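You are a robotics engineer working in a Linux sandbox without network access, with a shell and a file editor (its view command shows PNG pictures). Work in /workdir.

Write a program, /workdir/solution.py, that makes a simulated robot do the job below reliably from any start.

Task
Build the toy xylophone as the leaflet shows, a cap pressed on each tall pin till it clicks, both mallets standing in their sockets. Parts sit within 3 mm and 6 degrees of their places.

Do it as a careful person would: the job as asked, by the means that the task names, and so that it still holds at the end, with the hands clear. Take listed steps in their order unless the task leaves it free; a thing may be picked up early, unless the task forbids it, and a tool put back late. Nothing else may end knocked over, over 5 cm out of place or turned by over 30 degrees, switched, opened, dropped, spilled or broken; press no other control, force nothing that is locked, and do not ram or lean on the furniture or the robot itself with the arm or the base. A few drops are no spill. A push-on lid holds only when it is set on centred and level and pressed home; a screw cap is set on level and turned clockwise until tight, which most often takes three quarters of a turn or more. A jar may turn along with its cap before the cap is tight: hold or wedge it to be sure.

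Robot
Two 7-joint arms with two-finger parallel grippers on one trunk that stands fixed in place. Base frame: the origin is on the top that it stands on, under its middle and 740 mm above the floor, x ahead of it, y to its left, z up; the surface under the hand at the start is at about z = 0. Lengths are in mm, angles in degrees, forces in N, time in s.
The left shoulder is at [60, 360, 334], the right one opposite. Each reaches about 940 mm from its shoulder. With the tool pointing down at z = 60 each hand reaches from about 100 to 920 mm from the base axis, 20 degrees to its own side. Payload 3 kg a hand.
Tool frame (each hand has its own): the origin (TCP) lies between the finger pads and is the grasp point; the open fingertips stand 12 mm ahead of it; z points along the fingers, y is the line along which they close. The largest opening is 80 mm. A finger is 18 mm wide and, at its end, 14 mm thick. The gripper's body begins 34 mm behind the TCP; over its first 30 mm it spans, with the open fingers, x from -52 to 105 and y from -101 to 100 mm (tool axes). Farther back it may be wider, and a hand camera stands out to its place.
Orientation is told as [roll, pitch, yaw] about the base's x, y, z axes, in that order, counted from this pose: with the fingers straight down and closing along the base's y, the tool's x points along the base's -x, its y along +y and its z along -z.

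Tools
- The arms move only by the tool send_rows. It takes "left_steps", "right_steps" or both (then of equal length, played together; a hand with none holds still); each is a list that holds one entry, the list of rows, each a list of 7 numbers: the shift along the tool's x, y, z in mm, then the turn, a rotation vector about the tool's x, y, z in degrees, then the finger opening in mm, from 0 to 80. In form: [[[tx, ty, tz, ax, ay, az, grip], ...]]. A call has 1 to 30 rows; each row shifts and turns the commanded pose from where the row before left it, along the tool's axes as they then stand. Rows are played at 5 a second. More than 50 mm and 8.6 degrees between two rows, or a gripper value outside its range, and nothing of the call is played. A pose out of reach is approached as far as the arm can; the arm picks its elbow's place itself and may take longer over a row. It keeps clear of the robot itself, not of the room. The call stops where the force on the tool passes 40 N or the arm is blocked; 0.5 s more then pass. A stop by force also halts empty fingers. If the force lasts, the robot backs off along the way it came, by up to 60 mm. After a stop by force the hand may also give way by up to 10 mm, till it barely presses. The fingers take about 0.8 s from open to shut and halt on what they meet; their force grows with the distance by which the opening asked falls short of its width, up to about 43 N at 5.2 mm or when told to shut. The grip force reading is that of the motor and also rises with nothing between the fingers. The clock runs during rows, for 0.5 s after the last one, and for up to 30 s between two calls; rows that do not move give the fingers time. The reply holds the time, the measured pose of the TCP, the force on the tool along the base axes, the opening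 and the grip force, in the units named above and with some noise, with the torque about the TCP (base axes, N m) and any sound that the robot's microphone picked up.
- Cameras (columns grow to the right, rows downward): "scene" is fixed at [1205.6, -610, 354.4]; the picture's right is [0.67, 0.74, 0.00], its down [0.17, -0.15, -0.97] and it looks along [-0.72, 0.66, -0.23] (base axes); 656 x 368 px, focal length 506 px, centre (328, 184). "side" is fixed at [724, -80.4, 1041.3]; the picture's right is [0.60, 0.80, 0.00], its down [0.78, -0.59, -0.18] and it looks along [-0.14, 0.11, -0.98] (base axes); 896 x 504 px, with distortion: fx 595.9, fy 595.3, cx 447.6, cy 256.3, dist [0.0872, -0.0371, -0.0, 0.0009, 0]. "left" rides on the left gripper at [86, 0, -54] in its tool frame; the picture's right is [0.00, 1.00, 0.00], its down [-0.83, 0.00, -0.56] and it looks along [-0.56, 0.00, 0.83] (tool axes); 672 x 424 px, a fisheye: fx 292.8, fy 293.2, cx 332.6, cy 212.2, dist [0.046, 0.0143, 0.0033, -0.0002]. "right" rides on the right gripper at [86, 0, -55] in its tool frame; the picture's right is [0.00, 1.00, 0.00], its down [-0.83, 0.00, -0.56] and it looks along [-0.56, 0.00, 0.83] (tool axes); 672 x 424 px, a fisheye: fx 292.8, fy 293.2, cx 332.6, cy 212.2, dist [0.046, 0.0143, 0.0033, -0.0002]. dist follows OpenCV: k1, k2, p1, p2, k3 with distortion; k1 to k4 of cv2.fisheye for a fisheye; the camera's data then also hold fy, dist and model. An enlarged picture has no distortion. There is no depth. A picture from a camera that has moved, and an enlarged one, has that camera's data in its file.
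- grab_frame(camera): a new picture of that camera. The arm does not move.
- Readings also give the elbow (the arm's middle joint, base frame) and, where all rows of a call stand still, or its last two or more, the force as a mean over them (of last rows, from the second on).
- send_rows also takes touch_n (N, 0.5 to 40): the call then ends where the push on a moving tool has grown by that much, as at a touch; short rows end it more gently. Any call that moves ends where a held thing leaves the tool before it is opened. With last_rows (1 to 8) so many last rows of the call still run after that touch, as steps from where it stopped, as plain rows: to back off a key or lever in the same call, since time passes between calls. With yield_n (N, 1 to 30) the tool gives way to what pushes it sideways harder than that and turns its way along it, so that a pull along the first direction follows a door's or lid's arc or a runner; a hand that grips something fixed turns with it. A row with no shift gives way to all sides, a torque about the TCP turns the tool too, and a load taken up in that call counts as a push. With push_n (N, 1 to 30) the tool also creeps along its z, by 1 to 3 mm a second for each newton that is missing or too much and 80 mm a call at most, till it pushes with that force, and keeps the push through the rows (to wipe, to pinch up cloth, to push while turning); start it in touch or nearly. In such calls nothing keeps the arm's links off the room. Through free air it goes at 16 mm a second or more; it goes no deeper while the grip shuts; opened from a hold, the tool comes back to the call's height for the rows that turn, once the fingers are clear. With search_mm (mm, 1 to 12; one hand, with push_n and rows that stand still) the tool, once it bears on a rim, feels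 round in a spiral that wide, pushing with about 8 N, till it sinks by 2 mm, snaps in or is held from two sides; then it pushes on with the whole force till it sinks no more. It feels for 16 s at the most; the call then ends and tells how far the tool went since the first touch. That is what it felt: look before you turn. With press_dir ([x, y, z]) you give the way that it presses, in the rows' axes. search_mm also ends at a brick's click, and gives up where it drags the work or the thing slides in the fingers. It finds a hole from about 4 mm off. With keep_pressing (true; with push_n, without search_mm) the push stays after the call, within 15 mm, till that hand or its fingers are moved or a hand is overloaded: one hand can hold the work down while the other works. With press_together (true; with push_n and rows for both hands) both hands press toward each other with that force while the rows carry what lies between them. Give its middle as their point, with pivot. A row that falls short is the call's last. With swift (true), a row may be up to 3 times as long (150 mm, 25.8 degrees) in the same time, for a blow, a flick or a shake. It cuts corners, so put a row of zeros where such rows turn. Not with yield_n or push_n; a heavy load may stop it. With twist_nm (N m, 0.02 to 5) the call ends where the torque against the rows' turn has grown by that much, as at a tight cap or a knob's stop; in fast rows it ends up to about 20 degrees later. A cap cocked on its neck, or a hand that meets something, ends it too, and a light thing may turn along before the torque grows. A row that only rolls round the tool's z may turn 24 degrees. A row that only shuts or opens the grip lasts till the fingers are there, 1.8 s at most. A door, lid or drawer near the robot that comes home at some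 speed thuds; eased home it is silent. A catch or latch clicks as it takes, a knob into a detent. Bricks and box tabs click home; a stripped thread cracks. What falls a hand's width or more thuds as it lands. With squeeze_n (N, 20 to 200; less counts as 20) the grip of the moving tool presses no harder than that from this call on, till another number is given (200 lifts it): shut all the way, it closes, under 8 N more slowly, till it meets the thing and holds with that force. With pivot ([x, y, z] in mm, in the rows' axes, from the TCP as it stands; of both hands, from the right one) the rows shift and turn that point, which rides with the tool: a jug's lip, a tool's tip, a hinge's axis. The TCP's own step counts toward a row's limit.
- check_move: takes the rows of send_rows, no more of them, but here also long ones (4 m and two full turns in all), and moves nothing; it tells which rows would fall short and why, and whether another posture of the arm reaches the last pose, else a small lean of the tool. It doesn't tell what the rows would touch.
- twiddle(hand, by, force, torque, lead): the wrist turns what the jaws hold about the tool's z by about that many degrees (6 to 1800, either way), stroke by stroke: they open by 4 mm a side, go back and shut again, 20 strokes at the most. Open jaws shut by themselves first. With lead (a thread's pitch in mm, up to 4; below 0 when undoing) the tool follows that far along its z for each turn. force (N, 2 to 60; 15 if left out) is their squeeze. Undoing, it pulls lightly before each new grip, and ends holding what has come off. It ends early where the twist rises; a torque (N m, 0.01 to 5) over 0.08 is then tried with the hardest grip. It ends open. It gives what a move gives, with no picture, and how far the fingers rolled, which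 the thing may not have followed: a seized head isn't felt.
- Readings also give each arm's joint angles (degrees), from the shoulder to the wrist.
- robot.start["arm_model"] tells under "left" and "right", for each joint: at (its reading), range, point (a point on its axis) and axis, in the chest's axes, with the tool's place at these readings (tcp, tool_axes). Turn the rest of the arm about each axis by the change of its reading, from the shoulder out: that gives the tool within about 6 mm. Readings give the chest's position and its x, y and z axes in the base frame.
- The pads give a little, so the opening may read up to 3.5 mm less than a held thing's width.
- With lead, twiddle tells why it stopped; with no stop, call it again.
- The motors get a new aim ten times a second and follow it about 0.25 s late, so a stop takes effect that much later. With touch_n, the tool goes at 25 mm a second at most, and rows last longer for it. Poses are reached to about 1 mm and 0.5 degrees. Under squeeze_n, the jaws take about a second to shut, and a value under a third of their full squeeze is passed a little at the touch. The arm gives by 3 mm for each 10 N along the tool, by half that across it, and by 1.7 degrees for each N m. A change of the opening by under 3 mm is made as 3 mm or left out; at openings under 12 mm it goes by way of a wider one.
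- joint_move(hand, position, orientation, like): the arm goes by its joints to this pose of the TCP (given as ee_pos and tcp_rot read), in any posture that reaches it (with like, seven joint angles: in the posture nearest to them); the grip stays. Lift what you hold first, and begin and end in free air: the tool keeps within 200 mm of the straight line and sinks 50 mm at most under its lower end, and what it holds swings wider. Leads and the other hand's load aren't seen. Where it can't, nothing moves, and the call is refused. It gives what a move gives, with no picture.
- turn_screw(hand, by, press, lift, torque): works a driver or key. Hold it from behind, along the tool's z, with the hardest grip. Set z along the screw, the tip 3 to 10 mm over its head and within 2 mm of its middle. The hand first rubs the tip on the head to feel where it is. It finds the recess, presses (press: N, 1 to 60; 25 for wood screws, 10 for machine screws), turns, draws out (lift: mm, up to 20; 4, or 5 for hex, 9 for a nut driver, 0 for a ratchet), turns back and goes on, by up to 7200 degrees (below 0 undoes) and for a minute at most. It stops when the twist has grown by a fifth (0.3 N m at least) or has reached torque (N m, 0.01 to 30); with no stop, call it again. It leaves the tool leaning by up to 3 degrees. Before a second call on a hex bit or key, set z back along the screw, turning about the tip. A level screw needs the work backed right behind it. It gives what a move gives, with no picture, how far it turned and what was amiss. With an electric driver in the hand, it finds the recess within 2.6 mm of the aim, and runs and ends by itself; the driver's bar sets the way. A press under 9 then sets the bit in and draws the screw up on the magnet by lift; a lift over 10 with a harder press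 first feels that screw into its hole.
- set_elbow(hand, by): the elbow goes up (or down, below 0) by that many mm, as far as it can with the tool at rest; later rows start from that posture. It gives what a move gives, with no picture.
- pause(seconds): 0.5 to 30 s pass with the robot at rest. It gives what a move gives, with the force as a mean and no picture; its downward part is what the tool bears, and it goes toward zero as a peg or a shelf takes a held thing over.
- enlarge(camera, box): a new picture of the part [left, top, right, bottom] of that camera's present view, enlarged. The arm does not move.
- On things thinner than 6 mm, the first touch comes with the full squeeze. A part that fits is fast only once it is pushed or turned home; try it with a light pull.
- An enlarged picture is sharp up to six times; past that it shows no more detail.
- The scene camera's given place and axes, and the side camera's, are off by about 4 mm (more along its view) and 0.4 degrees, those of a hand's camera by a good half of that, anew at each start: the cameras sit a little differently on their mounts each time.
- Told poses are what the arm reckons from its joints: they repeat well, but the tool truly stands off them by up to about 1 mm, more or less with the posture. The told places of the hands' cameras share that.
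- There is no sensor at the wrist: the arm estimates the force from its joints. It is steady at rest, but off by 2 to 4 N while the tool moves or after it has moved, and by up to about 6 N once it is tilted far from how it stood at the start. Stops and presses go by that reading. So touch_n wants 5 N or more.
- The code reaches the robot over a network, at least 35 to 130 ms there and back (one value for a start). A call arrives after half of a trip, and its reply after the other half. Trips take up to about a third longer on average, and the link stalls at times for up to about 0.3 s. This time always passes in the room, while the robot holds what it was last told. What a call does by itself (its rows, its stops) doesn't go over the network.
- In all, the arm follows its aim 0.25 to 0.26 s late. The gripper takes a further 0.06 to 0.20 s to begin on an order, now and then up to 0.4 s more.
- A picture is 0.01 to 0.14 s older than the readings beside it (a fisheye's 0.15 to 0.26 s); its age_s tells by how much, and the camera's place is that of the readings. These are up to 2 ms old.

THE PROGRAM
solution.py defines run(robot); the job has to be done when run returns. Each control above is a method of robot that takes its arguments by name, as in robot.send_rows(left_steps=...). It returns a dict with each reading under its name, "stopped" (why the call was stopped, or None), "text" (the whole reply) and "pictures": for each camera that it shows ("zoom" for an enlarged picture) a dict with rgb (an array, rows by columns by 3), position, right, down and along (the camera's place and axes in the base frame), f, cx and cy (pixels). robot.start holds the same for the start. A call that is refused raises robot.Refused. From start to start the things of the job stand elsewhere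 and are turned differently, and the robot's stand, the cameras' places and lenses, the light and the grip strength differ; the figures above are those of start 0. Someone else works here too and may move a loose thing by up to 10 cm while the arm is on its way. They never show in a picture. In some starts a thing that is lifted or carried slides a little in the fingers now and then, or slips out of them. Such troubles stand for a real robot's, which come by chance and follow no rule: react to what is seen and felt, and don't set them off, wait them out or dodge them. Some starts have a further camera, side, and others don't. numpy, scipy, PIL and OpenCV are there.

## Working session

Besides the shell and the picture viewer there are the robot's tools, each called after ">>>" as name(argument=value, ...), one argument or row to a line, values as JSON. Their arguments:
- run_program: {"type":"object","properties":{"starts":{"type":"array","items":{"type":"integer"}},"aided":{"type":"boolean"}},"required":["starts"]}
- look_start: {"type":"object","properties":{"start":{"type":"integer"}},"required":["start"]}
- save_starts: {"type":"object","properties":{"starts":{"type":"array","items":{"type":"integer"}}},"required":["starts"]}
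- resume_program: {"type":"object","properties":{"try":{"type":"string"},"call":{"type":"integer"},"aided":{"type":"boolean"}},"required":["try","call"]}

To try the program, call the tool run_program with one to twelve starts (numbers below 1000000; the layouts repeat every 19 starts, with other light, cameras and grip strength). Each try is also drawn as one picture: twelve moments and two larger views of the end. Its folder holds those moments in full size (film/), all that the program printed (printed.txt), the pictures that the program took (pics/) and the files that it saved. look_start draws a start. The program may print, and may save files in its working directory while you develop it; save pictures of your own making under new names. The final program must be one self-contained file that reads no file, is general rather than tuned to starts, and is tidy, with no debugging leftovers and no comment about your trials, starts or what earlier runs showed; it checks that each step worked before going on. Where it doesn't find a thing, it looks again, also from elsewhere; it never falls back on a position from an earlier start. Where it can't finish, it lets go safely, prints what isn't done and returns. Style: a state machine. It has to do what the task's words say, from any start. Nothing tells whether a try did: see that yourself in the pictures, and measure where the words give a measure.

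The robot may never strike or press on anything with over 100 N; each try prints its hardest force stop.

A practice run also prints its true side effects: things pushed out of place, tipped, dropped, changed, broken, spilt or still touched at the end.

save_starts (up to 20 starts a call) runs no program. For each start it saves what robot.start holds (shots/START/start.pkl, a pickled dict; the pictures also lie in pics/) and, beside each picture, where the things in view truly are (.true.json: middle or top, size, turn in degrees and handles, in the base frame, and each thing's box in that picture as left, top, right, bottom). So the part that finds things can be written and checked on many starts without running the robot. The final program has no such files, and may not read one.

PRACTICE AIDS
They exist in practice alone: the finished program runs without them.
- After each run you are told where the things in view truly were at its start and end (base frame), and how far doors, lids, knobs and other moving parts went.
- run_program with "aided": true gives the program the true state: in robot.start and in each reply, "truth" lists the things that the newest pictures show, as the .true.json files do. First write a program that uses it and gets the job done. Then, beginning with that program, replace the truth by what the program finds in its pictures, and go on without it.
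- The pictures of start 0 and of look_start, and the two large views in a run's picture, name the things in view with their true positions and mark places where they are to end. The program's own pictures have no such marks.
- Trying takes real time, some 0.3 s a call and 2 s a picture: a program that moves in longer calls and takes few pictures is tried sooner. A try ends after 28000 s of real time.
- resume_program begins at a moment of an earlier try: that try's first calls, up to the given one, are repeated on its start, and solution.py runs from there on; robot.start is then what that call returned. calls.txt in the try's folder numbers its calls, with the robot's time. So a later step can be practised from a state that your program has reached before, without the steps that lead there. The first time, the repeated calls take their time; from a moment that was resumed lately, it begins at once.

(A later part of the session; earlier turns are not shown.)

```bash
cd /workdir; sed -n 1,300p src/h_builder.py
```

```text
# ---------------------------------------------------------------- the state machine

WORK_AREA = (400.0, 0.0), 440.0
OUTLOOKS = [("left", (430, 270, 400, -90)), ("right", (450, -290, 400, 90)), ("right", (560, -60, 380, 150)),
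            ("left", (560, 120, 380, -150)), ("left", (480, 100, 380, 0)), ("right", (480, -150, 380, 0)),
            ("left", (450, 100, 380, 60)), ("right", (450, -200, 380, -70))]
HOVER, LOW_LOOK, WIDE, VIEW_ROOM = 85.0, 28.0, 50.0, 20.0
MOST_TROUBLES, MOST_SET_DOWNS = 12, 10


class Builder:
    """Each state is a method that does its work and returns the next state, or None at the end."""

    def __init__(self, robot):
        self.arms = [Arm(robot, name, self.take_readings) for name in ("left", "right")]
        self.scene = Scene()
        self.planner = Planner(self.scene, self.arms)
        self.step = self.way = self.last_seen = None
        self.arm, self.has_fallen = self.arms[0], False
        self.troubles = self.troubles_in_hold = self.inspections = 0

    def run(self):
        state = self.survey
        while state:
            try:
                state = state()
            except Trouble as trouble:
                state = self.after(trouble)
        for step in self.scene.steps:
            if not step.done:
                print("Not done:", step.words)

    # ---- helpers

    def take_readings(self, reply):
        for arm in self.arms:
            arm.read(reply)

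    def route(self, arm, goal, then, free):
        """A clear path to `goal` from which the poses `then` can be reached as well, or None."""
        onward = [pose for a, b in zip([goal, *then], then) for pose in arm.path(a, b)[1:]]
        for path in itertools.islice(self.planner.routes(arm, goal, free), 3):
            verdict = arm.rehearse(path + onward)
            if "fall short" not in verdict:
                return path
            if "no clear posture" in verdict or (onward and "fall short" not in arm.rehearse(path)):
                break
        return None

    def travel(self, arm, goal, then=(), free=0.0):
        """Takes a hand to a pose that has `free` mm of room. Returns False, without moving, if there is no way."""
        path = self.route(arm, goal, then, free)
        if path:
            arm.follow(path)
            arm.raise_elbow()
            if arm.pose.distance(goal) > 4:
                arm.move(goal)
        return bool(path)

    def engage(self, arm):
        """Makes `arm` the working arm and moves the other out of its way."""
        self.arm, other = arm, self.planner.other(arm)
        if other.pose.distance(other.park) > 20 and not self.travel(other, other.park):
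            raise Trouble(f"the {other.name} arm finds no way to stand aside")

    def outlooks(self):
        """Yields views of the whole table from one place after another."""
        for name, place in OUTLOOKS:
            self.engage(next(arm for arm in self.arms if arm.name == name))
            self.arm.asked = 80.0
            if self.travel(self.arm, pointing_down(*place), free=VIEW_ROOM):
                yield self.arm.look()

    def views_of(self, point, heights=(130, 190, 130, 190)):
        """Yields views of a place on the table by the working arm, from several sides."""
        arm = self.arm
        arm.asked = arm.asked if arm.part else 80.0
        outward = (np.asarray(point) - arm.shoulder) * (1, 1, 0)
        spot = arm.shoulder + unit(outward) * np.clip(np.linalg.norm(outward), 380, 640)
        turns = (-75, -25, 25, 75) if arm.side * heading(outward) < 0 else (75, 25, -25, -75)
        for height, by in zip(heights, turns):
            for more in (0, 60, 160):
                if self.travel(arm, pointing_down(*spot[:2], height + more, heading(outward) + by - 15 * arm.side), free=VIEW_ROOM):
                    yield arm.look()
                    break

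    def candidates(self):
        return [part for part in self.scene.loose if part.like(self.step.part)]

    def held_covers(self, arm):
        return [solid.at(arm.held_pose()) for solid in arm.part.solids if solid.layer != MARK] if arm.part else []

    @staticmethod
    def measure_grip(arm):
        """Sees how the part sits between the fingers now."""
        pose = arm.held_pose()
        if isinstance(arm.part, Cap):
            pose = Pose(pose.p, axes(arm.pose.R[:, 0], pose.R[:, 2]))
        seen = arm.part.find_in_hand(arm.look_closely(), pose)
        if seen.support > 0.5:
            arm.grip = seen.pose.inverse @ arm.pose

    @staticmethod
    def measure_offer(giver, taker):
        """Sees, with the taker's camera, how the offered mallet sits in the giver's hand. Returns whether it was seen."""
        view, covers = taker.look_closely(), [solid.at(giver.pose) for solid in hand_solids(giver.opening)]
        pose, pinch = giver.held_pose(), giver.pose.nudged(z=4.5)
        starts = [pinch.nudged(x=shift, ry=swing) @ pinch.inverse @ pose
                  for shift, swing in [(0, 0), (-14, 0), (14, 0), *((0, side * by) for by in (10, 20, 32, 45) for side in (-1, 1))]]
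        ball = best_fit(fit([view], [Mallet.ball], start, (9, 1, 9, 0, 0, 0), (8, 4, 2, 1)) for start in starts)
        if ball.quality < 0.5:
            return False
        start = Pose(ball.pose.p, axes(pose.R[:, 1], pinch.p - ball.pose.p) @ axes((0, 1, 0), (1, 0, 0)).T)
        giver.grip = fit([view], Mallet.solids, start, (3, 1, 3, 0, 3, 0.5), (3, 1.5, 1), covers).pose.inverse @ giver.pose
        return True

    def frame_views(self):
        """Yields views in each of which the frame has just been measured: from where the hand is, then from around it."""
        arm, scene = self.arm, self.scene
        view = arm.look()
        if scene.track_frame([view], self.held_covers(arm)):
            yield view
        for view in self.views_of(scene.frame.p, (240,) * 4):
            if scene.track_frame([view], self.held_covers(arm)) or scene.refind_frame(view, self.held_covers(arm)):
                yield view

    def tick_off(self):
        self.step.done, self.last_seen, self.has_fallen = True, None, False
        return self.choose

    def lay_down(self, arm):
        """Lays the held part on a free place of the table. Returns whether there was one.

        A mallet that hangs by its ball is stood on its end and tipped over, turning between the fingers.
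        """
        for way in itertools.islice(self.planner.set_downs(arm, self.step), 12):
            descent = [way.tool.raised(by) for by in steps(10, 60, 15)[::-1]]
            if arm.holds_by_end():
                arc = [(1 - np.cos(t)) * way.part.pose.R[:, 0] + np.sin(t) * UP for t in np.radians(steps(4, 60, 5)[::-1])]
                descent = [Pose(way.tool.p + STICK_END * shift, way.tool.R) for shift in [arc[0] + 0.15 * UP, *arc]]
            if self.travel(arm, descent[0], [way.tool]):
                arm.follow([arm.pose, *descent[1:]])
                if arm.feel(way.tool, 6) > 2.5:
                    arm.feel(way.tool, 8)
                way.part.doubtful = arm.part.examined or self.troubles_in_hold > 0
                arm.let_go(way.opening)
                self.scene.loose.append(way.part)
                self.retreat(arm, HOVER)
                return True
        return False

    def retreat(self, arm, by):
        arm.move(arm.pose.raised(min(by, 15)), 8)
        arm.move(arm.pose.raised(by - 15))

    # ---- states: getting to know the table

    def survey(self):
        """Finds the leaflet's stand and the frame."""
        for arm in self.arms:
            arm.move(arm.pose.raised(400 - arm.pose.p[2]))
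        views, leaflets, frames = [], [], []
        for view in self.outlooks():
            views.append(view)
            leaflets += filter(None, [self.scene.find_leaflet(view, *WORK_AREA)])
            self.scene.leaflet = best_fit(leaflets).pose if leaflets else None
            frames += filter(None, [self.scene.find_frame(view, *WORK_AREA)])
            if len(views) >= 3 and leaflets and frames:
                break
        if not frames:
            print("The frame is nowhere to be seen.")
            return self.finish
        self.scene.frame = best_fit(frames).pose
        self.scene.note_table(self.scene.frame(frame_cloud()))
        if self.scene.leaflet:
            self.scene.note_table(self.scene.leaflet(box((0,), (-LEAFLET_WIDTH / 2, LEAFLET_WIDTH / 2), (0,))))
        self.scene.scan(views[0], *WORK_AREA)
        return self.calibrate

    def calibrate(self):
        """Learns where each camera truly sits on its hand from views of the frame."""
        scene = self.scene
        for arm in sorted(self.arms, key=lambda arm: arm is not self.arm):
            self.engage(arm)
            views = list(self.views_of(scene.frame.p))
            found = best_fit(filter(None, (scene.find_frame(view, scene.frame.p, 120) for view in views[-1:])))
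            frame = found.pose if found else scene.frame
            for fine, spans in ((False, (6, 4, 2.5)), (True, (1.5, 1, 0.8))):
                result = fit(views, scene.frame_solids(fine), frame, ON_TABLE, spans, scene.covers(), (3, 3, 4, 0.15, 0.15, 0.15))
                frame, arm.mount = result.pose, arm.mount @ result.mount
                for view in views:
                    view.camera = view.camera @ result.mount
            if result.support < 0.6 or len(views) < 3:
                arm.mount = Pose()
                raise Trouble(f"the {arm.name} camera's views of the frame do not agree")
            scene.frame = frame
            if scene.leaflet:
                near = fit(views, [leaflet_solid()], scene.leaflet, (10, 3, 0, 0, 0, 2), (12, 6, 3, 2))
                scene.leaflet = near.pose if near.quality > 0.6 and near.length > 200 else scene.leaflet
        return self.choose

    # ---- states: fetching a part

    def choose(self):
        """Takes the next step of the leaflet and brings a hand over a part for it, first one that lies on other things."""
        self.step = next((s for s in self.scene.steps if not s.done), None)
        if not self.step:
            return self.inspect
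        if self.has_fallen:
            return self.search_fallen
        if not self.candidates():
            return self.search
        if any(part.doubtful for part in self.candidates()):
            return self.examine
        groups = [part for part in self.candidates() if part.pose.p[2] > RAIL_TOP], self.candidates()
        for self.way in (way for parts in groups for way in itertools.islice(self.planner.pickups(self.step, parts), 300)):
            self.engage(self.way.arm)
            self.arm.asked = WIDE
            if self.travel(self.arm, self.way.tool.raised(HOVER), [self.way.tool]):
                return self.aim
        self.scene.loose = [part for part in self.scene.loose if not part.like(self.step.part)]
        raise Trouble(f"no hand gets at the {self.step.part.name}")

    def search(self):
        """Looks for a part that is not where it was: first nearby, then over the whole table."""
        if self.last_seen is not None:
            for view in self.views_of(self.last_seen, (220,) * 4):
                self.scene.scan(view, self.last_seen, 220)
                if self.candidates():
                    return self.choose
        for view in self.outlooks():
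            self.scene.scan(view, *WORK_AREA)
            if self.candidates():
                return self.choose
        return self.search_fallen

    def search_fallen(self):
        """Looks for a part that may lie anyhow, on the table or on other things: nearby, about the frame, then everywhere."""
        scene, kind, self.has_fallen = self.scene, self.step.part, False
        wanted = sum(not step.done and step.part.like(kind) for step in scene.steps)
        squares = [(place, 220) for place in (self.last_seen, scene.frame.p) if place is not None] + [(WORK_AREA[0], 520)]
        for place, half in squares:
            if half < 300:
                self.engage(self.planner.onlooker(place))
            views = list(self.views_of(place, (220,) * 4) if half < 300 else itertools.islice(self.outlooks(), 4))
            any(scene.track_frame([view]) or scene.refind_frame(view, ()) for view in views)
            for view in views:
                scene.scan(view, place, half)
            for part in scene.find_fallen(kind, views, place, half):
                part.doubtful = True
            if len(self.candidates()) >= wanted:
                break
        if not self.candidates():
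            print(f"No {kind.name} is to be seen.")
            return self.finish
        return self.choose

    def examine(self):
        """Looks closely from four sides at a doubtful part, to learn how it lies."""
        scene, part = self.scene, next(part for part in self.candidates() if part.doubtful)
        place, small = part.pose.p, isinstance(part, Cap)
        self.engage(self.planner.onlooker(place))
        views = [self.arm.zoom_in(view, place) if small else view
                 for view in self.views_of(place, (place[2] + (105 if small else 135),) * 4)]
        scene.forget(part)
        self.last_seen, found = place, scene.find_fallen(part, views, place, 30 if small else 70)
        if not found:
            raise Trouble(f"no {part.name} is to be made out where one seemed to be")
        for part in found:
            part.examined = True
            if part.pose.distance(scene.frame @ self.step.seat) < 3:
                scene.forget(part)
                self.step.placed = True
        return self.check_seat if self.step.placed else self.choose

    def aim(self):
        """Looks at the part and its neighbours from above and settles on a grip."""
        self.last_seen = self.way.part.pose.p
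        seen = self.scene.scan(self.arm.look(), self.last_seen, 130)
        near = [part for part in self.candidates() if part in seen and np.linalg.norm(part.pose.p - self.last_seen) < 15]
        if not near:
            self.scene.forget(self.way.part)
            raise Trouble(f"the {self.step.part.name} is not where it was")
        for way in self.planner.pickups(self.step, near):
            if way.arm is self.arm and self.travel(self.arm, way.tool.raised(HOVER), [way.tool]):
                self.way = way
                return self.grasp
        raise Trouble(f"the {self.arm.name} hand finds no grip on the {self.step.part.name}")

    def grasp(self):
        """Looks once more from just above the part, then takes it and lifts it. If that fails, the part is in doubt."""
        arm, way, part = self.arm, self.way, self.way.part
        arm.asked = way.opening
        arm.move(way.tool.backed(LOW_LOOK), 20)
        view = arm.look_closely() if isinstance(part, Cap) else arm.look()
        freedom, spans = ((1.5, 1.5, 1.5, 0, 0, 0), (3, 1.5, 1)) if part.examined else (part.on_table, (5, 3, 1.5, 1))
        seen = fit([view], part.solids + part.details, part.pose, freedom, spans)
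        part.doubtful = True
        if seen.merit < (0.4 if part.examined else part.least_merit):
            raise Trouble(f"the {part.name} does not lie between the fingers as it should")
```

```bash
cd /workdir; sed -n 300,570p src/h_builder.py
```

```text
            raise Trouble(f"the {part.name} does not lie between the fingers as it should")
        sight = seen.pose.p - view.camera.p
        seen.pose.p += sight * (part.pose.p[2] - seen.pose.p[2]) / sight[2]
        tool, part.pose = seen.pose @ part.pose.inverse @ way.tool, seen.pose
        for shift in (0, 1, -1):
            arm.settle(tool.nudged(y=shift).backed(14))
            if arm.feel(tool.nudged(y=shift), 7) < 2.5:
                break
        else:
            raise Trouble(f"a finger touched something beside the {part.name}")
        if not arm.close_on(part.width_at(way.grip)):
            raise Trouble(f"the fingers did not close on the {part.name}")
        grip = part.pose.inverse @ arm.pose
        arm.part, arm.grip = part, Pose(grip.p - grip.R[:, 1] * (grip.p @ grip.R[:, 1]), grip.R)
        self.scene.forget(part)
        self.troubles_in_hold = 0
        arm.heard.clear()
        self.retreat(arm, 70)
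        return self.deliver

    def deliver(self):
        """Decides where the held part goes: to its seat, to the other hand, or on the table for a better grip."""
        arm, step = self.arm, self.step
        if self.troubles_in_hold >= 4:
            return self.set_down
        if arm.holds_by_end():
            return self.seat_mallet
        if not isinstance(arm.part, Mallet) and angle_between(arm.grip.R[:, 2], -UP) < 44:
            self.measure_grip(arm)
        self.planner.refresh()
        ideal = min(self.planner.onward_cost(a, step, step.part.grips()[0][0]) for a in self.arms)
        cost = self.planner.onward_cost(arm, step, arm.grip)
        if cost == np.inf or cost > ideal + RELAY_COST + 5:
            return self.set_down
        return {Bar: self.seat_bar, Cap: self.seat_cap, Mallet: self.hand_over}[type(arm.part)]

    def set_down(self):
        """Lays the held part on the table, to take it up anew."""
        if not self.lay_down(self.arm):
            raise Trouble(f"there is no place to set the {self.arm.part.name} down")
        self.step.set_downs += 1
        return self.choose if self.step.set_downs < MOST_SET_DOWNS else self.finish

    # ---- states: seating a part

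    def line_up(self, lift):
        """Brings the held part `lift` above its seat, by what the camera shows of both. Returns the way in, or None."""
        arm, step = self.arm, self.step
        self.planner.refresh()
        for way in self.planner.seating(arm, step, arm.grip)[:12]:
            if self.travel(arm, way.tool.raised(lift + 10), [way.tool]):
                break
        else:
            return None
        self.way, self.last_seen = way, way.tool.p
        target = self.scene.frame.inverse @ way.tool @ arm.grip.inverse
        for _ in range(4):
            self.measure_grip(arm)
            hover = arm.pose
            if not next(self.frame_views(), None):
                raise Trouble("the frame is not to be seen")
            before, way.tool = way.tool, self.scene.frame @ target @ arm.grip
            self.planner.refresh()
            if way.tool.distance(before) > 30 or self.planner.cost(arm, way.tool, way.opening) == np.inf:
                break
            if arm.pose.distance(hover) > 5 and not self.travel(arm, way.tool.raised(lift + 10)):
                break
            if way.tool.distance(before) < 3 and angle_between(way.tool.R[:, 2], before.R[:, 2]) < 2:
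                arm.settle(way.tool.raised(lift))
                return way
            arm.move(way.tool.raised(lift + 10), 10)
        raise Trouble(f"the {arm.part.name} and its seat do not keep still")

    def leave_at_seat(self, opening):
        self.arm.let_go(opening)
        self.step.placed = True
        self.retreat(self.arm, 60)
        return self.check_seat

    def seat_bar(self):
        """Threads the bar on its two pins and lets it slide down the last few mm, where the fingers have no room."""
        arm = self.arm
        lift = TALL_PIN_TOP + 2.5 - (RAIL_TOP + BAR_HEIGHT / 2 - fingertip_height(arm.grip) + 0.8)
        way = self.line_up(lift)
        if not way:
            return self.set_down
        if arm.feel(way.tool, 8) > 8 and self.step.troubles:
            arm.press(8, search_mm=3)
        if arm.held_pose().p[2] - BAR_HEIGHT / 2 > SHORT_PIN_TOP - 3.5:
            raise Trouble(f"the {arm.part.name} stands on a pin")
        return self.leave_at_seat(way.opening)

    def seat_cap(self):
        """Puts the cap on its pin and presses as hard as it can without sliding through the fingers."""
        arm = self.arm
        way = self.line_up(TALL_PIN_TOP + 2.5 - (CAP_SEAT - CAP_HEIGHT / 2))
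        if not way:
            return self.set_down
        arm.feel(way.tool, 8)
        if 5 < arm.height_over(way.tool) < 8:
            arm.press(14)
        if arm.height_over(way.tool) > 5 and not arm.heard_click():
            arm.press(10, search_mm=3)
        if arm.height_over(way.tool) > 5 and not arm.heard_click():
            raise Trouble("the cap stands on its pin's tip")
        if not arm.heard_click():
            arm.press(18)
        return self.leave_at_seat(way.opening)

    def hand_over(self):
        """One hand offers the mallet by its stick, the other takes it by the ball."""
        giver, taker, part = self.arm, self.planner.other(self.arm), self.arm.part
        for pose in self.planner.hand_overs(giver)[:8]:
            if self.travel(giver, pose @ giver.grip):
                break
        else:
            raise Trouble("the mallet cannot be offered")
        self.last_seen, taker.asked = pose.p, TAKER_OPENING
        away = self.planner.taking(pose).nudged(z=-70)
        if not self.travel(taker, away):
            raise Trouble("the other hand does not get to the mallet")
        for back in (25, 0):
            if not self.measure_offer(giver, taker) or self.planner.passing_room(giver.grip) < 2:
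                taker.move(away)
                raise Trouble("the mallet's ball is not free to be taken")
            taker.move(self.planner.taking(giver.held_pose()).nudged(z=-back), 12)
        taker.move(self.planner.taking(giver.held_pose()), 12)
        if not taker.close_on(2 * BALL_RADIUS):
            taker.move(taker.pose.nudged(z=-70))
            raise Trouble("the fingers did not close on the ball")
        taker.part, taker.grip = part, giver.held_pose().inverse @ taker.pose
        self.arm = taker
        giver.let_go(30)
        giver.move(giver.pose.nudged(z=-25), 10)
        giver.move(giver.pose.nudged(z=-45).raised(20))
        self.engage(taker)
        return self.seat_mallet

    def seat_mallet(self):
        """Lowers the mallet into its socket till it stands on the bottom."""
        arm = self.arm
        self.measure_grip(arm)
        way = self.line_up(SOCKET_TOP + 4 - PLATE_TOP)
        if not way:
            raise Trouble("the socket is out of reach")
        if arm.feel(way.tool.raised(-2), 7) > 15 and self.step.troubles:
            arm.press(8, search_mm=5)
        if arm.height_over(way.tool) > 6:
            raise Trouble("the mallet stands on its socket's rim")
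        return self.leave_at_seat(way.opening + 6)

    # ---- states: making sure

    def check_seat(self):
        """Looks, if need be from several sides, whether the part is where it was left."""
        step = self.step
        for view in self.frame_views():
            offsets = step.part.offsets(view, self.scene.frame @ step.seat, step.part.least_seated)
            if offsets is None:
                continue
            if isinstance(step.part, Bar) and offsets[:, 2].max() > 2:
                return self.level_bar
            if isinstance(step.part, Cap) and not self.arm.heard_click():
                return self.click_cap
            return self.tick_off()
        step.placed, self.has_fallen = False, True
        raise Trouble(f"the {step.part.name} did not stay in its place")

    def push_with_fingertips(self, height, force):
        """Presses on the part that should stand `height` tall at its seat. Returns by how much it stays higher."""
        arm = self.arm
        top = self.scene.frame(self.step.seat.p) + height / 2 * UP
        tool = Pose(top + FINGER_TIP * UP, axes(self.way.tool.R[:, 0], -UP))
        arm.asked = 0.0
        if not self.travel(arm, tool.raised(45), [tool]):
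            raise Trouble(f"the fingertips do not get at the {self.step.part.name}")
        arm.settle(tool.raised(14))
        arm.feel(tool.raised(-1), 7)
        arm.feel(arm.pose.raised(-24), force, 1.2)
        left = arm.height_over(tool)
        self.retreat(arm, 65)
        arm.set_fingers(WIDE)
        return left

    def level_bar(self):
        """Presses down a bar that looks high, and feels its height."""
        if self.push_with_fingertips(BAR_HEIGHT, 10) > 2:
            raise Trouble(f"the {self.step.part.name} hangs on its pins")
        return self.tick_off()

    def click_cap(self):
        """Presses with the shut fingers on a cap that has not yet clicked."""
        for force in (25, 31):
            left = self.push_with_fingertips(CAP_HEIGHT, force)
            if self.arm.heard_click():
                return self.check_seat
            next(self.frame_views(), None)
        if left > 1:
            raise Trouble("the cap does not go down")
        print("No click was heard from", self.step.words)
        return self.tick_off()

    # ---- states: trouble and the end

    def after(self, trouble):
        """Counts a trouble and chooses between trying again and giving up."""
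        print("Trouble:", trouble)
        counter = self.step or self
        counter.troubles += 1
        self.troubles_in_hold += 1
        if counter.troubles > MOST_TROUBLES + 3:
            return None
        return self.finish if counter.troubles > MOST_TROUBLES else self.recover

    def recover(self):
        """Gets the hands into free air and takes up the work where it stands."""
        for arm in self.arms:
            if arm.has_lost_part():
                self.step.placed = bool(np.linalg.norm((arm.pose.p - self.scene.frame(self.step.seat.p))[:2]) < 60)
                self.last_seen, self.has_fallen = arm.pose.p, True
                arm.let_go(0)
            clear_height = 205 if arm.holds_by_end() else 95
            if arm.pose.p[2] < clear_height - 15:
                self.retreat(arm, clear_height - arm.pose.p[2])
        if not self.step:
            return self.survey
        self.engage(self.arm)
        if self.arm.part:
            return self.deliver
        if self.step.placed and not self.step.done:
            return self.check_seat
        self.arm.set_fingers(WIDE)
        self.scene.scan(self.arm.look(), self.arm.pose.p, 160)
        return self.choose

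    def inspect(self):
        """Looks over the finished xylophone from several sides, and takes up again any step whose part is not there."""
        unseen, self.inspections = list(self.scene.steps), self.inspections + 1
        for view in self.frame_views():
            unseen = [step for step in unseen if step.part.offsets(view, self.scene.frame @ step.seat, 0.5) is None]
            if not unseen:
                return self.finish
        for step in unseen:
            step.done = step.placed = False
        return self.choose if self.inspections < 3 else self.finish

    def finish(self):
        """Puts down whatever is still held and takes both hands away."""
        for arm in sorted(self.arms, key=lambda arm: arm is not self.arm):
            if arm.has_lost_part():
                arm.let_go(0)
            if arm.part and not self.lay_down(arm):
                arm.feel(arm.pose.raised(-arm.pose.p[2]), 7, 5)
                arm.let_go(arm.opening + 12)
                self.retreat(arm, HOVER)
            arm.asked = 80.0
            self.travel(arm, arm.park)
        return None


def run(robot):
    Builder(robot).run()
```

```bash
cd /workdir; cat dev/trace.py; cat dev/dbg.py; cat dev/show.py; cat dev/t45.py; ls runs/030_start8 | head -20
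```

```text
# ======== dev tracing (not part of the final program)
import time as _time, pickle as _pickle, traceback as _tb, sys as _sys
_LOG=open('trace.txt','w');_S={'t':0,'n':0,'truth':[]}
def _log(*a): print(*a,file=_LOG,flush=True)
def _f(p): return '%s y%.1f t%.1f'%(np.round(p.p,1).tolist(),p.yaw,min(angle_between(p.R[:,2],UP),angle_between(p.R[:,2],-UP)))
class _Robot:
    def __init__(s,r): s._r=r;s.start=r.start;s.Refused=r.Refused
    def __getattr__(s,name):
        def call(**k):
            rep=getattr(s._r,name)(**k);_S['n']+=1;_S['t']=rep.get('t',_S['t'])
            if rep.get('truth'): _S['truth']=rep['truth']
            h='left' if 'left_steps' in k or k.get('hand')=='left' else 'right'
            opts={a:b for a,b in k.items() if 'steps' not in a and a!='press_dir'}
            if name in('send_rows','set_elbow','joint_move'):
                _log('  #%d %s %s %d %s ->'%(_S['n'],name[:4],h[0],len(k.get(h+'_steps',[[]])[0]),opts or ''),rep[h+'_ee_pos'],rep[h+'_tcp_rot'],'w',rep[h+'_grip_width'],'F',rep[h+'_force'],'q',[round(q) for q in rep[h+'_joint angles']],(rep['stopped'] or '')[:110],[l for l in rep['text'].splitlines() if l.startswith('heard')] or '')
            elif name=='check_move':
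                if 'fall short' in rep['text']: _log('  #%d check'%_S['n'],rep['text'][:200].replace('\n',' '))
            else: _log('  #%d'%_S['n'],name,k.get('camera'))
            return rep
        return call
_fit=fit
def fit(views,solids,pose,*a,**k):
    r=_fit(views,solids,pose,*a,**k);who=_sys._getframe(1).f_code.co_qualname
    if 'find' not in who and 'locate' not in who or who.endswith('find_in_hand'):
        d=pose.inverse@r.pose
        _log('    fit',who.split('.')[1] if '.' in who else who,_f(r.pose),'d',np.round(d.p,2).tolist(),np.round(turn_of(d.R),1).tolist(),'n%d s%.2f f%.2f b%.2f'%(r.length,r.support,r.fill,r.balance),*(['mount',r.mount.p.round(2),turn_of(r.mount.R).round(2)] if r.mount.p.any() else []))
    return r
def _wrap(name):
    f=getattr(Builder,name)
    def g(self):
        _log('STATE',name,self.step.words if self.step else '',self.arm.name,'t=%.0f'%_S['t'],'cpu=%.0f'%_time.process_time())
        try: nxt=f(self)
        except Trouble as e: _log('TROUBLE',e);raise
        if name in('choose','aim') and self.way: _log('    way',self.way.arm.name,'cost %.1f'%self.way.cost,_f(self.way.tool),'open',self.way.opening,'grip',_f(self.way.grip))
        if name in('survey','calibrate'): _log('    frame',self.scene.frame and _f(self.scene.frame),'leaflet',self.scene.leaflet and _f(self.scene.leaflet),[(p.name,p.pose.p[:2].round().tolist()) for p in self.scene.loose])
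        if name in('examine','search_fallen'):
            _log('    LOOSE',[(_f(p.pose),np.round(p.pose.R[:,2],2).tolist(),'D'*p.doubtful+'E'*p.examined) for p in self.candidates() if p.doubtful or p.examined],len(self.candidates()))
        return nxt
    setattr(Builder,name,g)
for _n in 'survey calibrate choose search search_fallen examine aim grasp deliver set_down seat_bar check_seat level_bar seat_cap click_cap hand_over seat_mallet recover inspect finish'.split(): _wrap(_n)
def run(robot):
    t=_time.time();b=_S['b']=Builder(_Robot(robot))
    try: b.run()
    except Exception: _log(_tb.format_exc());raise
    finally: _log('END real %.0f cpu %.0f'%(_time.time()-t,_time.process_time()),'done',sum(s.done for s in b.scene.steps),'troubles',sum(s.troubles for s in b.scene.steps))
import sys,json,glob,time;sys.path.insert(0,'/workdir/dev')
from main import *
NOM=Pose((86,0,-54),np.column_stack([(0,1,0),unit((-.83,0,-.56)),unit((-.56,0,.83))]))
def loadview(f,opening=26,mount=Pose()):
    p=json.load(open(f[:-4]+'.json'));p['rgb']=cv2.imread(f)[...,::-1].copy()
    cam=Pose(p['position'],np.column_stack([p[k] for k in("right","down","along")]))
    v=View(p,cam@NOM.inverse,opening,mount);v.tool=cam@NOM.inverse;return v
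def canvas(v,z=2): return cv2.resize(np.clip(v.rgb,0,255).astype(np.uint8),None,fx=z,fy=z,interpolation=cv2.INTER_CUBIC)
def draw(im,v,solids,pose,covers=(),z=2,span=1):
    m,rk=v.ranking([s.at(pose) for s in solids],covers)
    for s,k in zip(solids,rk):
        e=find_edges(v,m,k,s,pose,span)
        if not len(e.points): continue
        ok=e.found&(abs(e.misfit(pose,Pose()))<.3+.7*e.scale)
        for u,o in zip(v.pixels(pose(e.points)),ok):
            cv2.circle(im,tuple(np.round(((u+.5)*z-.5)*4).astype(int).tolist()),4,(0,255,0) if o else (255,0,255),-1,cv2.LINE_AA,2)
def save(ims,cols,out='/workdir/v/a.png',scale=1):
    h=max(i.shape[0] for i in ims);w=max(i.shape[1] for i in ims);M=np.zeros((-(-len(ims)//cols)*h,cols*w,3),np.uint8)
    for k,i in enumerate(ims): M[k//cols*h:k//cols*h+i.shape[0],k%cols*w:k%cols*w+i.shape[1]]=i
    cv2.imwrite(out,cv2.resize(M[...,::-1],None,fx=scale,fy=scale,interpolation=cv2.INTER_AREA))
import re,ast,os
def records(run):
    """every picture of a run with what the trace says about that moment"""
    d=f'/workdir/runs/{run}';fs=[f for f in sorted(glob.glob(d+'/pics/*.png'),key=lambda f:int(os.path.basename(f).split('_')[0])) if not os.path.basename(f).startswith('000')]
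    out=[];tool={};op={};mount={'left':Pose(),'right':Pose()};st=words='';cam=None
    for i,l in enumerate(open(d+'/trace.txt')):
        if l.startswith('STATE'): m=re.match(r'STATE (\S+) (.*) (left|right) t=',l);st,words=m.group(1),m.group(2)
        m=re.match(r'  #\d+ (?:send|set_|join) (l|r) .*-> (\[.*?\]) (\[.*?\]) w (\S+)',l)
        if m:
            h={'l':'left','r':'right'}[m.group(1)];tool[h]=Pose(ast.literal_eval(m.group(2)),Rotation.from_euler('xyz',ast.literal_eval(m.group(3)),degrees=True).as_matrix()@DOWN);op[h]=float(m.group(4))
        m=re.match(r'  #(\d+) (grab_frame|enlarge) (\w+)',l)
        if m:
            cam=m.group(3);out.append(dict(call=int(m.group(1)),file=fs[len(out)],state=st,words=words,arm=cam,tool=tool[cam],opening=op[cam],mount=mount[cam],zoom=m.group(2)=='enlarge',fits=[],after=[]))
        elif out:
            m=re.match(r'    fit (\S+) (\[.*?\]) y(\S+) .* s(\S+) f',l)
            if m: out[-1]['fits'].append((m.group(1),ast.literal_eval(m.group(2)),float(m.group(3)),float(m.group(4))))
            else: out[-1]['after'].append(l)
        m=re.search(r'mount \[(.*?)\] \[(.*?)\]',l)
        if m: mount[cam]=mount[cam]@Pose(np.array(m.group(1).split(),float),turn(*np.array(m.group(2).split(),float)))
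    return out
def view_of(r):
    p=json.load(open(r['file'][:-4]+'.json'));p['rgb']=cv2.imread(r['file'])[...,::-1].copy()
    return View(p,r['tool'],r['opening'],r['mount'])
def scene_at(r,frame,plus=0):
    sc=Scene();sc.frame=frame
    k=[s.words for s in sc.steps].index(r['words'])+plus
    for s in sc.steps[:k]: s.done=True
    return sc
def frame_of(r):
    f=[f for f in r['fits'] if f[0]=='track_frame'][-1];return upright(*f[1],f[2])
import sys,re
# show.py run 'text' occurrence before after : compact lines around a trace line
f=f'/workdir/runs/{sys.argv[1]}/trace.txt';L=open(f).read().splitlines()
idx=[i for i,l in enumerate(L) if sys.argv[2] in l][int(sys.argv[3])]
q=len(sys.argv)>6
for l in L[max(idx-int(sys.argv[4]),0):idx+int(sys.argv[5])+1]:
    if 'grab_frame' in l or 'enlarge' in l: print(l.split()[0],end=' ');continue
    if not q: l=re.sub(r' q \[.*?\]','',l)
    l=re.sub(r'stopped in row (\d+) \(\w+ hand\): ',r'STOP\1 ',l).replace('the force on the tool changed by as much as was asked; the','touch').replace(', ',',').replace('send ','').replace('  ->','')
    print(l.strip()[:190])
from t43 import *
sc,arms,pl=world(16,leaf_of('030_start16'),[c+' bar' for c in BARS]);arm=arms[0]
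for s in sc.steps[:8]: s.done=True
arm.pose=Pose((329.3,97,101.6),Rotation.from_euler('xyz',(-.2,42.1,149.7),degrees=True).as_matrix()@DOWN);arm.opening=arm.asked=27.7
print(len(list(pl.routes(arm,arm.park,0))),arm.stretch(arm.pose),pl.room(arm,arm.pose),arm.posture(arm.pose))
for h in(None,450):
    a=arm.pose if h is None else arm.pose.raised(h-arm.pose.p[2]);path=(arm.path(arm.pose,a) if h else [])+arm.path(a,arm.park)
    print([(round(arm.stretch(p)),round(pl.room(arm,p))) for p in path])
R=[r for r in records('030_start8') if r['call'] in(73,79,91)]
ims=[]
for r in R[:1]:
    v=view_of(r)
    for fr in(upright(511,-103.5,0,142.1),upright(507,-99.7,0,142.1)):
        s=scene_at(r,fr);im=canvas(v,3);draw(im,v,s.frame_solids(True),fr,z=3);ims.append(im[:1000,300:1800])
save(ims,1,scale=.9)
calls.txt
film
film.png
pics
printed.txt
solution.py
trace.txt
```

```bash
cd /workdir; head -120 runs/030_start8/trace.txt | cut -c1-220
```

```text
STATE survey  left t=0 cpu=0
  #1 send l 3  -> [495.7, 362.9, 400.3] [0.0, -0.1, 0.0] w 80.0 F [-1.4, 0.0, -0.9] q [0, -22, 0, 132, 0, 70, 0]  
  #2 send r 4  -> [560.8, -64.8, 400.2] [0.0, 0.0, 0.0] w 80.0 F [0.1, -0.7, 0.1] q [24, 4, 6, 104, 0, 72, 31]  
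  #4 send r 16  -> [379.5, -620.3, 449.8] [-0.1, -0.2, -29.7] w 80.0 F [0.2, -1.0, 0.4] q [-4, -31, -28, 128, -14, 80, 4]  
  #5 set_ r 0 {'hand': 'right', 'by': 150} -> [379.9, -619.9, 449.8] [-0.1, -0.1, -30.1] w 80.0 F [1.0, -1.1, 0.6] q [-13, -29, -21, 128, -10, 79, 0]  
  #7 send l 13  -> [430.2, 269.7, 399.9] [-0.1, 0.1, -90.2] w 80.0 F [1.0, -1.5, -0.7] q [20, -32, -6, 140, -3, 72, -74]  
  #8 grab_frame left
  #10 send l 17  -> [378.8, 620.9, 449.7] [0.0, 0.1, 30.1] w 80.0 F [0.7, 0.1, -2.0] q [-21, -28, -15, 128, -7, 79, -3]  
  #12 send r 17  -> [449.0, -289.7, 400.1] [0.2, -0.1, 90.2] w 80.0 F [-0.9, -1.1, 0.9] q [26, -30, -14, 138, -7, 72, -74]  
  #13 grab_frame right
  #15 send r 9  -> [560.3, -60.0, 380.1] [0.0, -0.2, 150.1] w 80.0 F [-1.0, -1.0, -0.6] q [40, 4, -10, 106, 1, 70, -120]  
  #16 grab_frame right
    frame [502.0, -50.8, 0.0] y137.8 t0.0 leaflet [391.3, -237.8, 0.0] y27.1 t0.0 [('red bar', [143.0, 131.0]), ('orange bar', [172.0, 103.0]), ('yellow bar', [209.0, 84.0]), ('green bar', [228.0, 33.0]), ('teal bar', [3
STATE calibrate  right t=24 cpu=7
  #18 send r 23  -> [503.2, -51.0, 129.5] [-0.2, -0.1, -25.1] w 80.0 F [-0.3, -0.1, 0.5] q [54, 18, -19, 129, 10, 34, 53]  
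  #19 grab_frame right
  #21 send r 8  -> [501.2, -51.1, 189.7] [-0.1, -0.4, 24.8] w 80.0 F [-0.3, -2.1, 0.7] q [48, 10, -13, 129, 3, 41, 8]  
  #22 grab_frame right
  #24 send r 8  -> [502.2, -50.7, 130.8] [0.1, 0.0, 75.1] w 80.0 F [0.0, -1.3, 0.0] q [43, 17, -8, 130, 4, 34, -43]  
  #25 grab_frame right
  #27 send r 8  -> [501.7, -49.8, 190.2] [-0.1, 0.1, 124.9] w 80.0 F [-0.3, -1.6, -0.6] q [36, 10, -1, 129, 0, 41, -90]  
  #28 grab_frame right
    fit calibrate [513.3, -103.2, 0.0] y142.2 t0.0 d [0.95, -1.35, 0.0] [0.0, 0.0, 0.1] n2117 s0.66 f0.72 b0.51 mount [0.44 1.7  3.91] [-0.64  0.07  0.04]
    fit calibrate [512.8, -104.0, 0.0] y142.3 t0.0 d [-0.07, 0.94, 0.0] [0.0, 0.0, 0.0] n3216 s0.62 f0.85 b0.47 mount [ 0.33 -0.45 -0.61] [0.11 0.03 0.02]
    fit calibrate [388.6, -238.8, 0.0] y26.8 t0.0 d [-2.84, 0.38, 0.0] [0.0, 0.0, -0.3] n506 s0.63 f0.99 b0.50
  #30 send r 21  -> [381.0, -621.1, 450.0] [0.1, 0.1, -29.8] w 80.0 F [-0.3, -0.3, 0.4] q [-14, -28, -20, 128, -10, 79, 0]  
  #31 set_ r 0 {'hand': 'right', 'by': 150} -> [381.2, -620.9, 449.9] [0.1, 0.1, -29.7] w 80.0 F [0.2, -1.3, 0.3] q [-34, -26, -4, 128, -2, 78, -8]  
  #33 send l 22  -> [509.0, -99.0, 131.5] [-0.2, -0.1, -135.6] w 80.0 F [0.5, -1.2, -1.8] q [31, 32, 15, 106, -11, 44, -83]  
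  #34 grab_frame left
  #36 send l 8  -> [507.1, -97.8, 191.0] [0.2, -0.4, -85.7] w 80.0 F [-0.9, -0.4, -1.0] q [38, 25, 8, 106, -5, 49, -37]  
  #37 grab_frame left
  #39 send l 8  -> [506.9, -97.7, 129.8] [0.2, 0.2, -35.7] w 80.0 F [2.0, 0.4, -0.2] q [46, 31, 0, 107, 0, 43, 10]  
  #40 grab_frame left
  #42 send l 8  -> [506.7, -97.2, 189.7] [-0.1, 0.1, 14.4] w 80.0 F [0.4, -1.3, 0.3] q [54, 25, -10, 106, 6, 49, 56]  
  #43 grab_frame left
    fit calibrate [512.9, -105.5, 0.0] y142.1 t0.0 d [2.25, -1.25, 0.0] [0.0, 0.0, 0.0] n2478 s0.93 f0.92 b0.82 mount [ 4.08 -1.67  2.04] [ 0.07 -0.02 -0.03]
    fit calibrate [513.0, -105.7, 0.0] y142.0 t0.0 d [-0.17, 0.07, 0.0] [0.0, 0.0, -0.0] n3692 s0.89 f1.00 b0.81 mount [-0.15  0.21  0.62] [0.1  0.02 0.01]
    fit calibrate [391.0, -241.7, 0.0] y27.0 t0.0 d [0.79, -3.7, 0.0] [0.0, 0.0, 0.2] n781 s0.67 f1.00 b0.64
    frame [513.0, -105.7, 0.0] y142.0 t0.0 leaflet [391.0, -241.7, 0.0] y27.0 t0.0 [('red bar', [143.0, 131.0]), ('orange bar', [172.0, 103.0]), ('yellow bar', [209.0, 84.0]), ('green bar', [228.0, 33.0]), ('teal bar', [
STATE choose  left t=59 cpu=10
  #45 send l 21  -> [380.0, 620.3, 449.5] [-0.3, 0.0, 29.8] w 80.0 F [0.1, -2.4, 0.1] q [20, -41, -44, 127, -27, 86, 16]  
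  #46 set_ l 0 {'hand': 'left', 'by': 150} -> [380.4, 619.8, 449.4] [-0.3, -0.1, 29.8] w 80.0 F [0.1, 0.0, -0.4] q [-6, -31, -27, 128, -13, 80, 3]  
  #48 send r 24  -> [146.1, 133.5, 101.5] [0.3, 0.0, 44.3] w 50.0 F [0.7, -1.7, 0.3] q [29, 25, 47, 136, -35, 32, 60]  
  #49 set_ r 0 {'hand': 'right', 'by': 150} -> [146.6, 133.4, 101.6] [0.4, 0.0, 44.2] w 50.0 F [-0.4, -1.1, 1.8] q [56, 18, 23, 137, -14, 27, 46]  
  #50 send r 2  -> [142.9, 131.4, 100.4] [-0.4, 0.2, 45.3] w 50.0 F [1.2, -1.0, -0.2] q [56, 18, 23, 137, -15, 28, 46]  
    way right cost 5.6 [143.1, 131.1, 15.0] y-135.1 t0.0 open 26.0 grip [0.0, 0.0, 10.0] y180.0 t0.0
STATE aim the red bar on its pins right t=75 cpu=10
  #51 grab_frame right
  #53 send r 2  -> [149.0, 135.5, 99.4] [0.3, 0.0, 45.2] w 50.0 F [1.4, -0.4, -0.3] q [56, 18, 23, 136, -15, 27, 45]  
    way right cost 3.2 [149.1, 136.1, 15.0] y-134.9 t0.0 open 30.0 grip [0.0, 0.0, 10.0] y180.0 t0.0
STATE grasp the red bar on its pins right t=77 cpu=12
  #54 send r 4  -> [149.4, 136.2, 43.6] [-0.1, -0.2, 44.7] w 30.0 F [0.3, -0.5, -0.1] q [60, 27, 17, 134, -22, 21, 51]  
  #55 grab_frame right
    fit grasp [149.3, 133.6, 5.0] y45.1 t0.0 d [-1.62, 0.09, 0.0] [0.0, 0.0, -0.0] n215 s0.90 f1.00 b0.72
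  #56 send r 2  -> [147.5, 135.1, 33.0] [-0.1, -0.2, 45.3] w 30.0 F [-0.5, -0.4, -0.3] q [61, 28, 16, 134, -23, 20, 51]  
  #57 send r 2  -> [148.2, 135.0, 30.4] [0.3, 0.1, 45.2] w 30.0 F [1.5, -1.0, -0.1] q [60, 29, 16, 134, -22, 20, 51]  
  #58 send r 2  -> [148.3, 135.4, 28.9] [-0.3, 0.1, 44.9] w 30.0 F [0.2, -1.6, 0.3] q [61, 29, 15, 134, -23, 20, 52]  
  #59 send r 2  -> [147.9, 134.4, 29.1] [0.1, 0.4, 44.9] w 30.0 F [0.0, -2.0, 1.4] q [61, 29, 16, 134, -22, 20, 51]  
  #60 send r 2  -> [148.0, 135.6, 29.0] [-0.1, -0.3, 44.9] w 30.0 F [0.2, -2.0, 1.7] q [62, 29, 15, 134, -23, 19, 52]  
  #61 send r 2  -> [148.1, 135.6, 29.0] [0.4, 0.0, 45.4] w 30.0 F [0.6, -1.3, 1.1] q [61, 29, 16, 134, -23, 19, 51]  
  #62 send r 5 {'touch_n': 7} -> [148.1, 134.1, 14.8] [-0.1, 0.1, 45.1] w 30.0 F [0.7, -0.7, 0.0] q [62, 31, 14, 133, -24, 18, 52]  
  #63 send r 2  -> [148.1, 134.1, 14.8] [-0.1, 0.1, 45.1] w 22.0 F [0.2, -1.9, 2.7] q [62, 31, 14, 133, -24, 18, 52]  
  #64 send r 3  -> [147.8, 134.5, 29.5] [-0.2, 0.1, 45.1] w 22.0 F [0.2, -0.7, -0.2] q [61, 29, 16, 134, -23, 20, 51]  
  #65 send r 3  -> [147.7, 134.2, 85.0] [-0.2, 0.1, 45.1] w 22.0 F [-0.4, 0.1, 0.4] q [57, 20, 21, 136, -17, 26, 47]  
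STATE deliver the red bar on its pins right t=90 cpu=12
  #66 enlarge right
    fit find_in_hand [148.5, 133.4, 76.0] y45.1 t0.8 d [-0.56, -1.13, 0.76] [0.0, -0.8, 0.1] n138 s0.99 f1.00 b0.94
STATE seat_bar the red bar on its pins right t=90 cpu=12
  #68 send r 16  -> [613.3, -186.1, 78.0] [-0.2, 0.8, 51.6] w 22.0 F [-0.3, -2.0, -0.7] q [6, 29, 11, 120, -11, 32, -26]  
  #69 enlarge right
    fit find_in_hand [614.1, -186.9, 68.9] y51.5 t0.4 d [-0.01, 0.02, -0.03] [-0.0, -0.3, -0.1] n139 s0.99 f1.00 b0.94
  #70 grab_frame right
    fit track_frame [511.2, -102.9, 0.0] y142.1 t0.0 d [3.15, -1.07, 0.0] [0.0, 0.0, 0.0] n568 s0.67 f0.92 b0.59
    fit track_frame [513.5, -104.8, 0.0] y142.0 t0.0 d [0.19, -0.98, 0.0] [0.0, 0.0, -0.1] n411 s0.45 f0.73 b0.47
    fit track_frame [510.9, -102.5, 0.0] y142.0 t0.0 d [0.47, -0.14, 0.0] [0.0, 0.0, -0.0] n564 s0.67 f0.96 b0.60
    fit track_frame [517.2, -107.4, 0.0] y141.6 t0.0 d [2.46, -0.2, 0.0] [0.0, 0.0, -0.4] n578 s0.47 f0.88 b0.34
    fit track_frame [516.3, -106.3, 0.0] y141.5 t0.0 d [0.41, -0.57, 0.0] [0.0, 0.0, -0.5] n576 s0.47 f0.91 b0.39
    fit track_frame [511.3, -102.9, 0.0] y142.0 t0.0 d [2.91, -0.16, 0.0] [0.0, 0.0, 0.0] n563 s0.65 f0.93 b0.56
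    fit track_frame [510.8, -102.4, 0.0] y142.0 t0.0 d [0.04, -0.25, 0.0] [0.0, 0.0, 0.0] n567 s0.68 f0.95 b0.61
    fit track_frame [508.6, -100.5, 0.0] y142.0 t0.0 d [-0.48, -0.4, 0.0] [0.0, 0.0, 0.0] n565 s0.66 f0.95 b0.52
    fit track_frame [510.8, -102.4, 0.0] y142.0 t0.0 d [-0.0, -0.01, 0.0] [0.0, 0.0, 0.0] n565 s0.68 f0.96 b0.61
  #71 send r 2  -> [612.3, -180.7, 78.2] [-0.4, 1.2, 52.4] w 22.0 F [-0.3, -1.2, 0.3] q [7, 29, 11, 120, -12, 33, -26]  
  #72 enlarge right
    fit find_in_hand [612.9, -181.4, 69.3] y52.4 t0.3 d [-0.03, 0.29, 0.15] [-0.0, 0.1, 0.1] n138 s0.99 f1.00 b0.94
  #73 grab_frame right
    fit track_frame [510.8, -102.9, 0.0] y142.1 t0.0 d [-0.28, 0.4, 0.0] [0.0, 0.0, 0.0] n564 s0.65 f0.98 b0.58
    fit track_frame [510.4, -102.7, 0.0] y142.1 t0.0 d [0.21, 0.47, 0.0] [0.0, 0.0, 0.0] n412 s0.61 f0.84 b0.62
    fit track_frame [510.8, -102.9, 0.0] y142.1 t0.0 d [-0.04, 0.02, 0.0] [0.0, 0.0, 0.0] n565 s0.65 f0.98 b0.58
    fit track_frame [516.3, -106.7, 0.0] y141.5 t0.0 d [-0.1, -0.47, 0.0] [0.0, 0.0, -0.6] n582 s0.47 f0.91 b0.39
    fit track_frame [511.2, -103.5, 0.0] y142.1 t0.0 d [2.39, 0.13, 0.0] [0.0, 0.0, 0.1] n564 s0.63 f0.95 b0.56
    fit track_frame [510.8, -102.9, 0.0] y142.1 t0.0 d [-0.43, -0.08, 0.0] [0.0, 0.0, -0.0] n567 s0.65 f0.98 b0.57
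    fit track_frame [508.2, -100.6, 0.0] y142.0 t0.0 d [-0.44, -0.29, 0.0] [0.0, 0.0, -0.0] n568 s0.66 f0.96 b0.53
    fit track_frame [506.0, -99.0, 0.0] y142.2 t0.0 d [-1.28, -0.23, 0.0] [0.0, 0.0, 0.2] n562 s0.67 f0.94 b0.43
    fit track_frame [507.0, -99.7, 0.0] y142.1 t0.0 d [-1.18, -0.01, 0.0] [0.0, 0.0, -0.1] n563 s0.68 f0.95 b0.50
  #74 send r 2  -> [608.3, -178.8, 76.6] [0.1, 1.4, 51.9] w 22.0 F [0.3, -1.0, 0.2] q [7, 29, 11, 120, -11, 33, -26]  
  #75 enlarge right
    fit find_in_hand [609.2, -179.3, 67.6] y51.9 t0.4 d [0.36, -0.2, -0.13] [0.0, 0.1, -0.0] n140 s0.99 f1.00 b0.94
  #76 grab_frame right
    fit track_frame [507.5, -99.5, 0.0] y142.1 t0.0 d [-0.28, -0.51, 0.0] [0.0, 0.0, -0.1] n569 s0.68 f0.95 b0.52
    fit track_frame [507.0, -99.3, 0.0] y142.1 t0.0 d [0.19, -0.31, 0.0] [0.0, 0.0, -0.0] n408 s0.70 f0.84 b0.70
    fit track_frame [508.1, -99.9, 0.0] y142.0 t0.0 d [-0.74, 0.01, 0.0] [0.0, 0.0, -0.0] n567 s0.67 f0.95 b0.51
    fit track_frame [511.5, -103.1, 0.0] y142.1 t0.0 d [1.11, 0.18, 0.0] [0.0, 0.0, -0.0] n572 s0.60 f0.97 b0.52
    fit track_frame [510.0, -101.5, 0.0] y142.0 t0.0 d [-0.18, -0.13, 0.0] [0.0, 0.0, -0.2] n567 s0.67 f0.97 b0.58
    fit track_frame [507.6, -99.5, 0.0] y142.1 t0.0 d [-0.57, -0.2, 0.0] [0.0, 0.0, -0.1] n566 s0.67 f0.95 b0.51
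    fit track_frame [504.4, -97.1, 0.0] y142.2 t0.0 d [-0.08, -0.18, 0.0] [0.0, 0.0, 0.1] n557 s0.62 f0.93 b0.35
    fit track_frame [500.9, -94.3, 0.0] y142.3 t0.0 d [0.88, -0.19, 0.0] [0.0, 0.0, 0.2] n555 s0.63 f0.91 b0.36
    fit track_frame [510.1, -101.6, 0.0] y142.0 t0.0 d [-0.14, -0.02, 0.0] [0.0, 0.0, 0.0] n568 s0.66 f0.97 b0.57
  #77 send r 2  -> [611.1, -180.6, 77.6] [-0.2, 0.8, 52.4] w 22.0 F [1.3, -1.0, -0.2] q [7, 29, 11, 120, -11, 32, -26]  
  #78 enlarge right
    fit find_in_hand [611.8, -181.4, 68.5] y52.3 t0.4 d [-0.36, 0.03, -0.09] [-0.0, -0.1, -0.0] n138 s0.99 f1.00 b0.94
  #79 grab_frame right
    fit track_frame [511.0, -103.0, 0.0] y142.0 t0.0 d [-1.55, 0.58, 0.0] [0.0, 0.0, 0.1] n570 s0.66 f0.98 b0.59
    fit track_frame [509.5, -102.0, 0.0] y142.1 t0.0 d [0.2, 0.7, 0.0] [0.0, 0.0, 0.1] n411 s0.63 f0.85 b0.64
    fit track_frame [511.0, -103.0, 0.0] y142.0 t0.0 d [-0.11, 0.02, 0.0] [0.0, 0.0, 0.0] n570 s0.65 f0.98 b0.56
    fit track_frame [513.5, -104.8, 0.0] y141.8 t0.0 d [2.1, -0.19, 0.0] [0.0, 0.0, -0.3] n577 s0.54 f0.95 b0.43
    fit track_frame [511.1, -103.2, 0.0] y142.1 t0.0 d [1.49, -0.04, 0.0] [0.0, 0.0, -0.0] n570 s0.63 f0.98 b0.56
    fit track_frame [510.2, -102.3, 0.0] y142.0 t0.0 d [-0.72, -0.2, 0.0] [0.0, 0.0, -0.1] n569 s0.66 f0.98 b0.56
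    fit track_frame [507.1, -99.8, 0.0] y142.1 t0.0 d [-0.25, -0.23, 0.0] [0.0, 0.0, 0.0] n566 s0.66 f0.96 b0.45
    fit track_frame [503.8, -97.3, 0.0] y142.2 t0.0 d [0.39, -0.24, 0.0] [0.0, 0.0, 0.2] n558 s0.63 f0.93 b0.32
    fit track_frame [507.6, -100.1, 0.0] y142.1 t0.0 d [-0.57, -0.01, 0.0] [0.0, 0.0, -0.0] n569 s0.67 f0.96 b0.49
```

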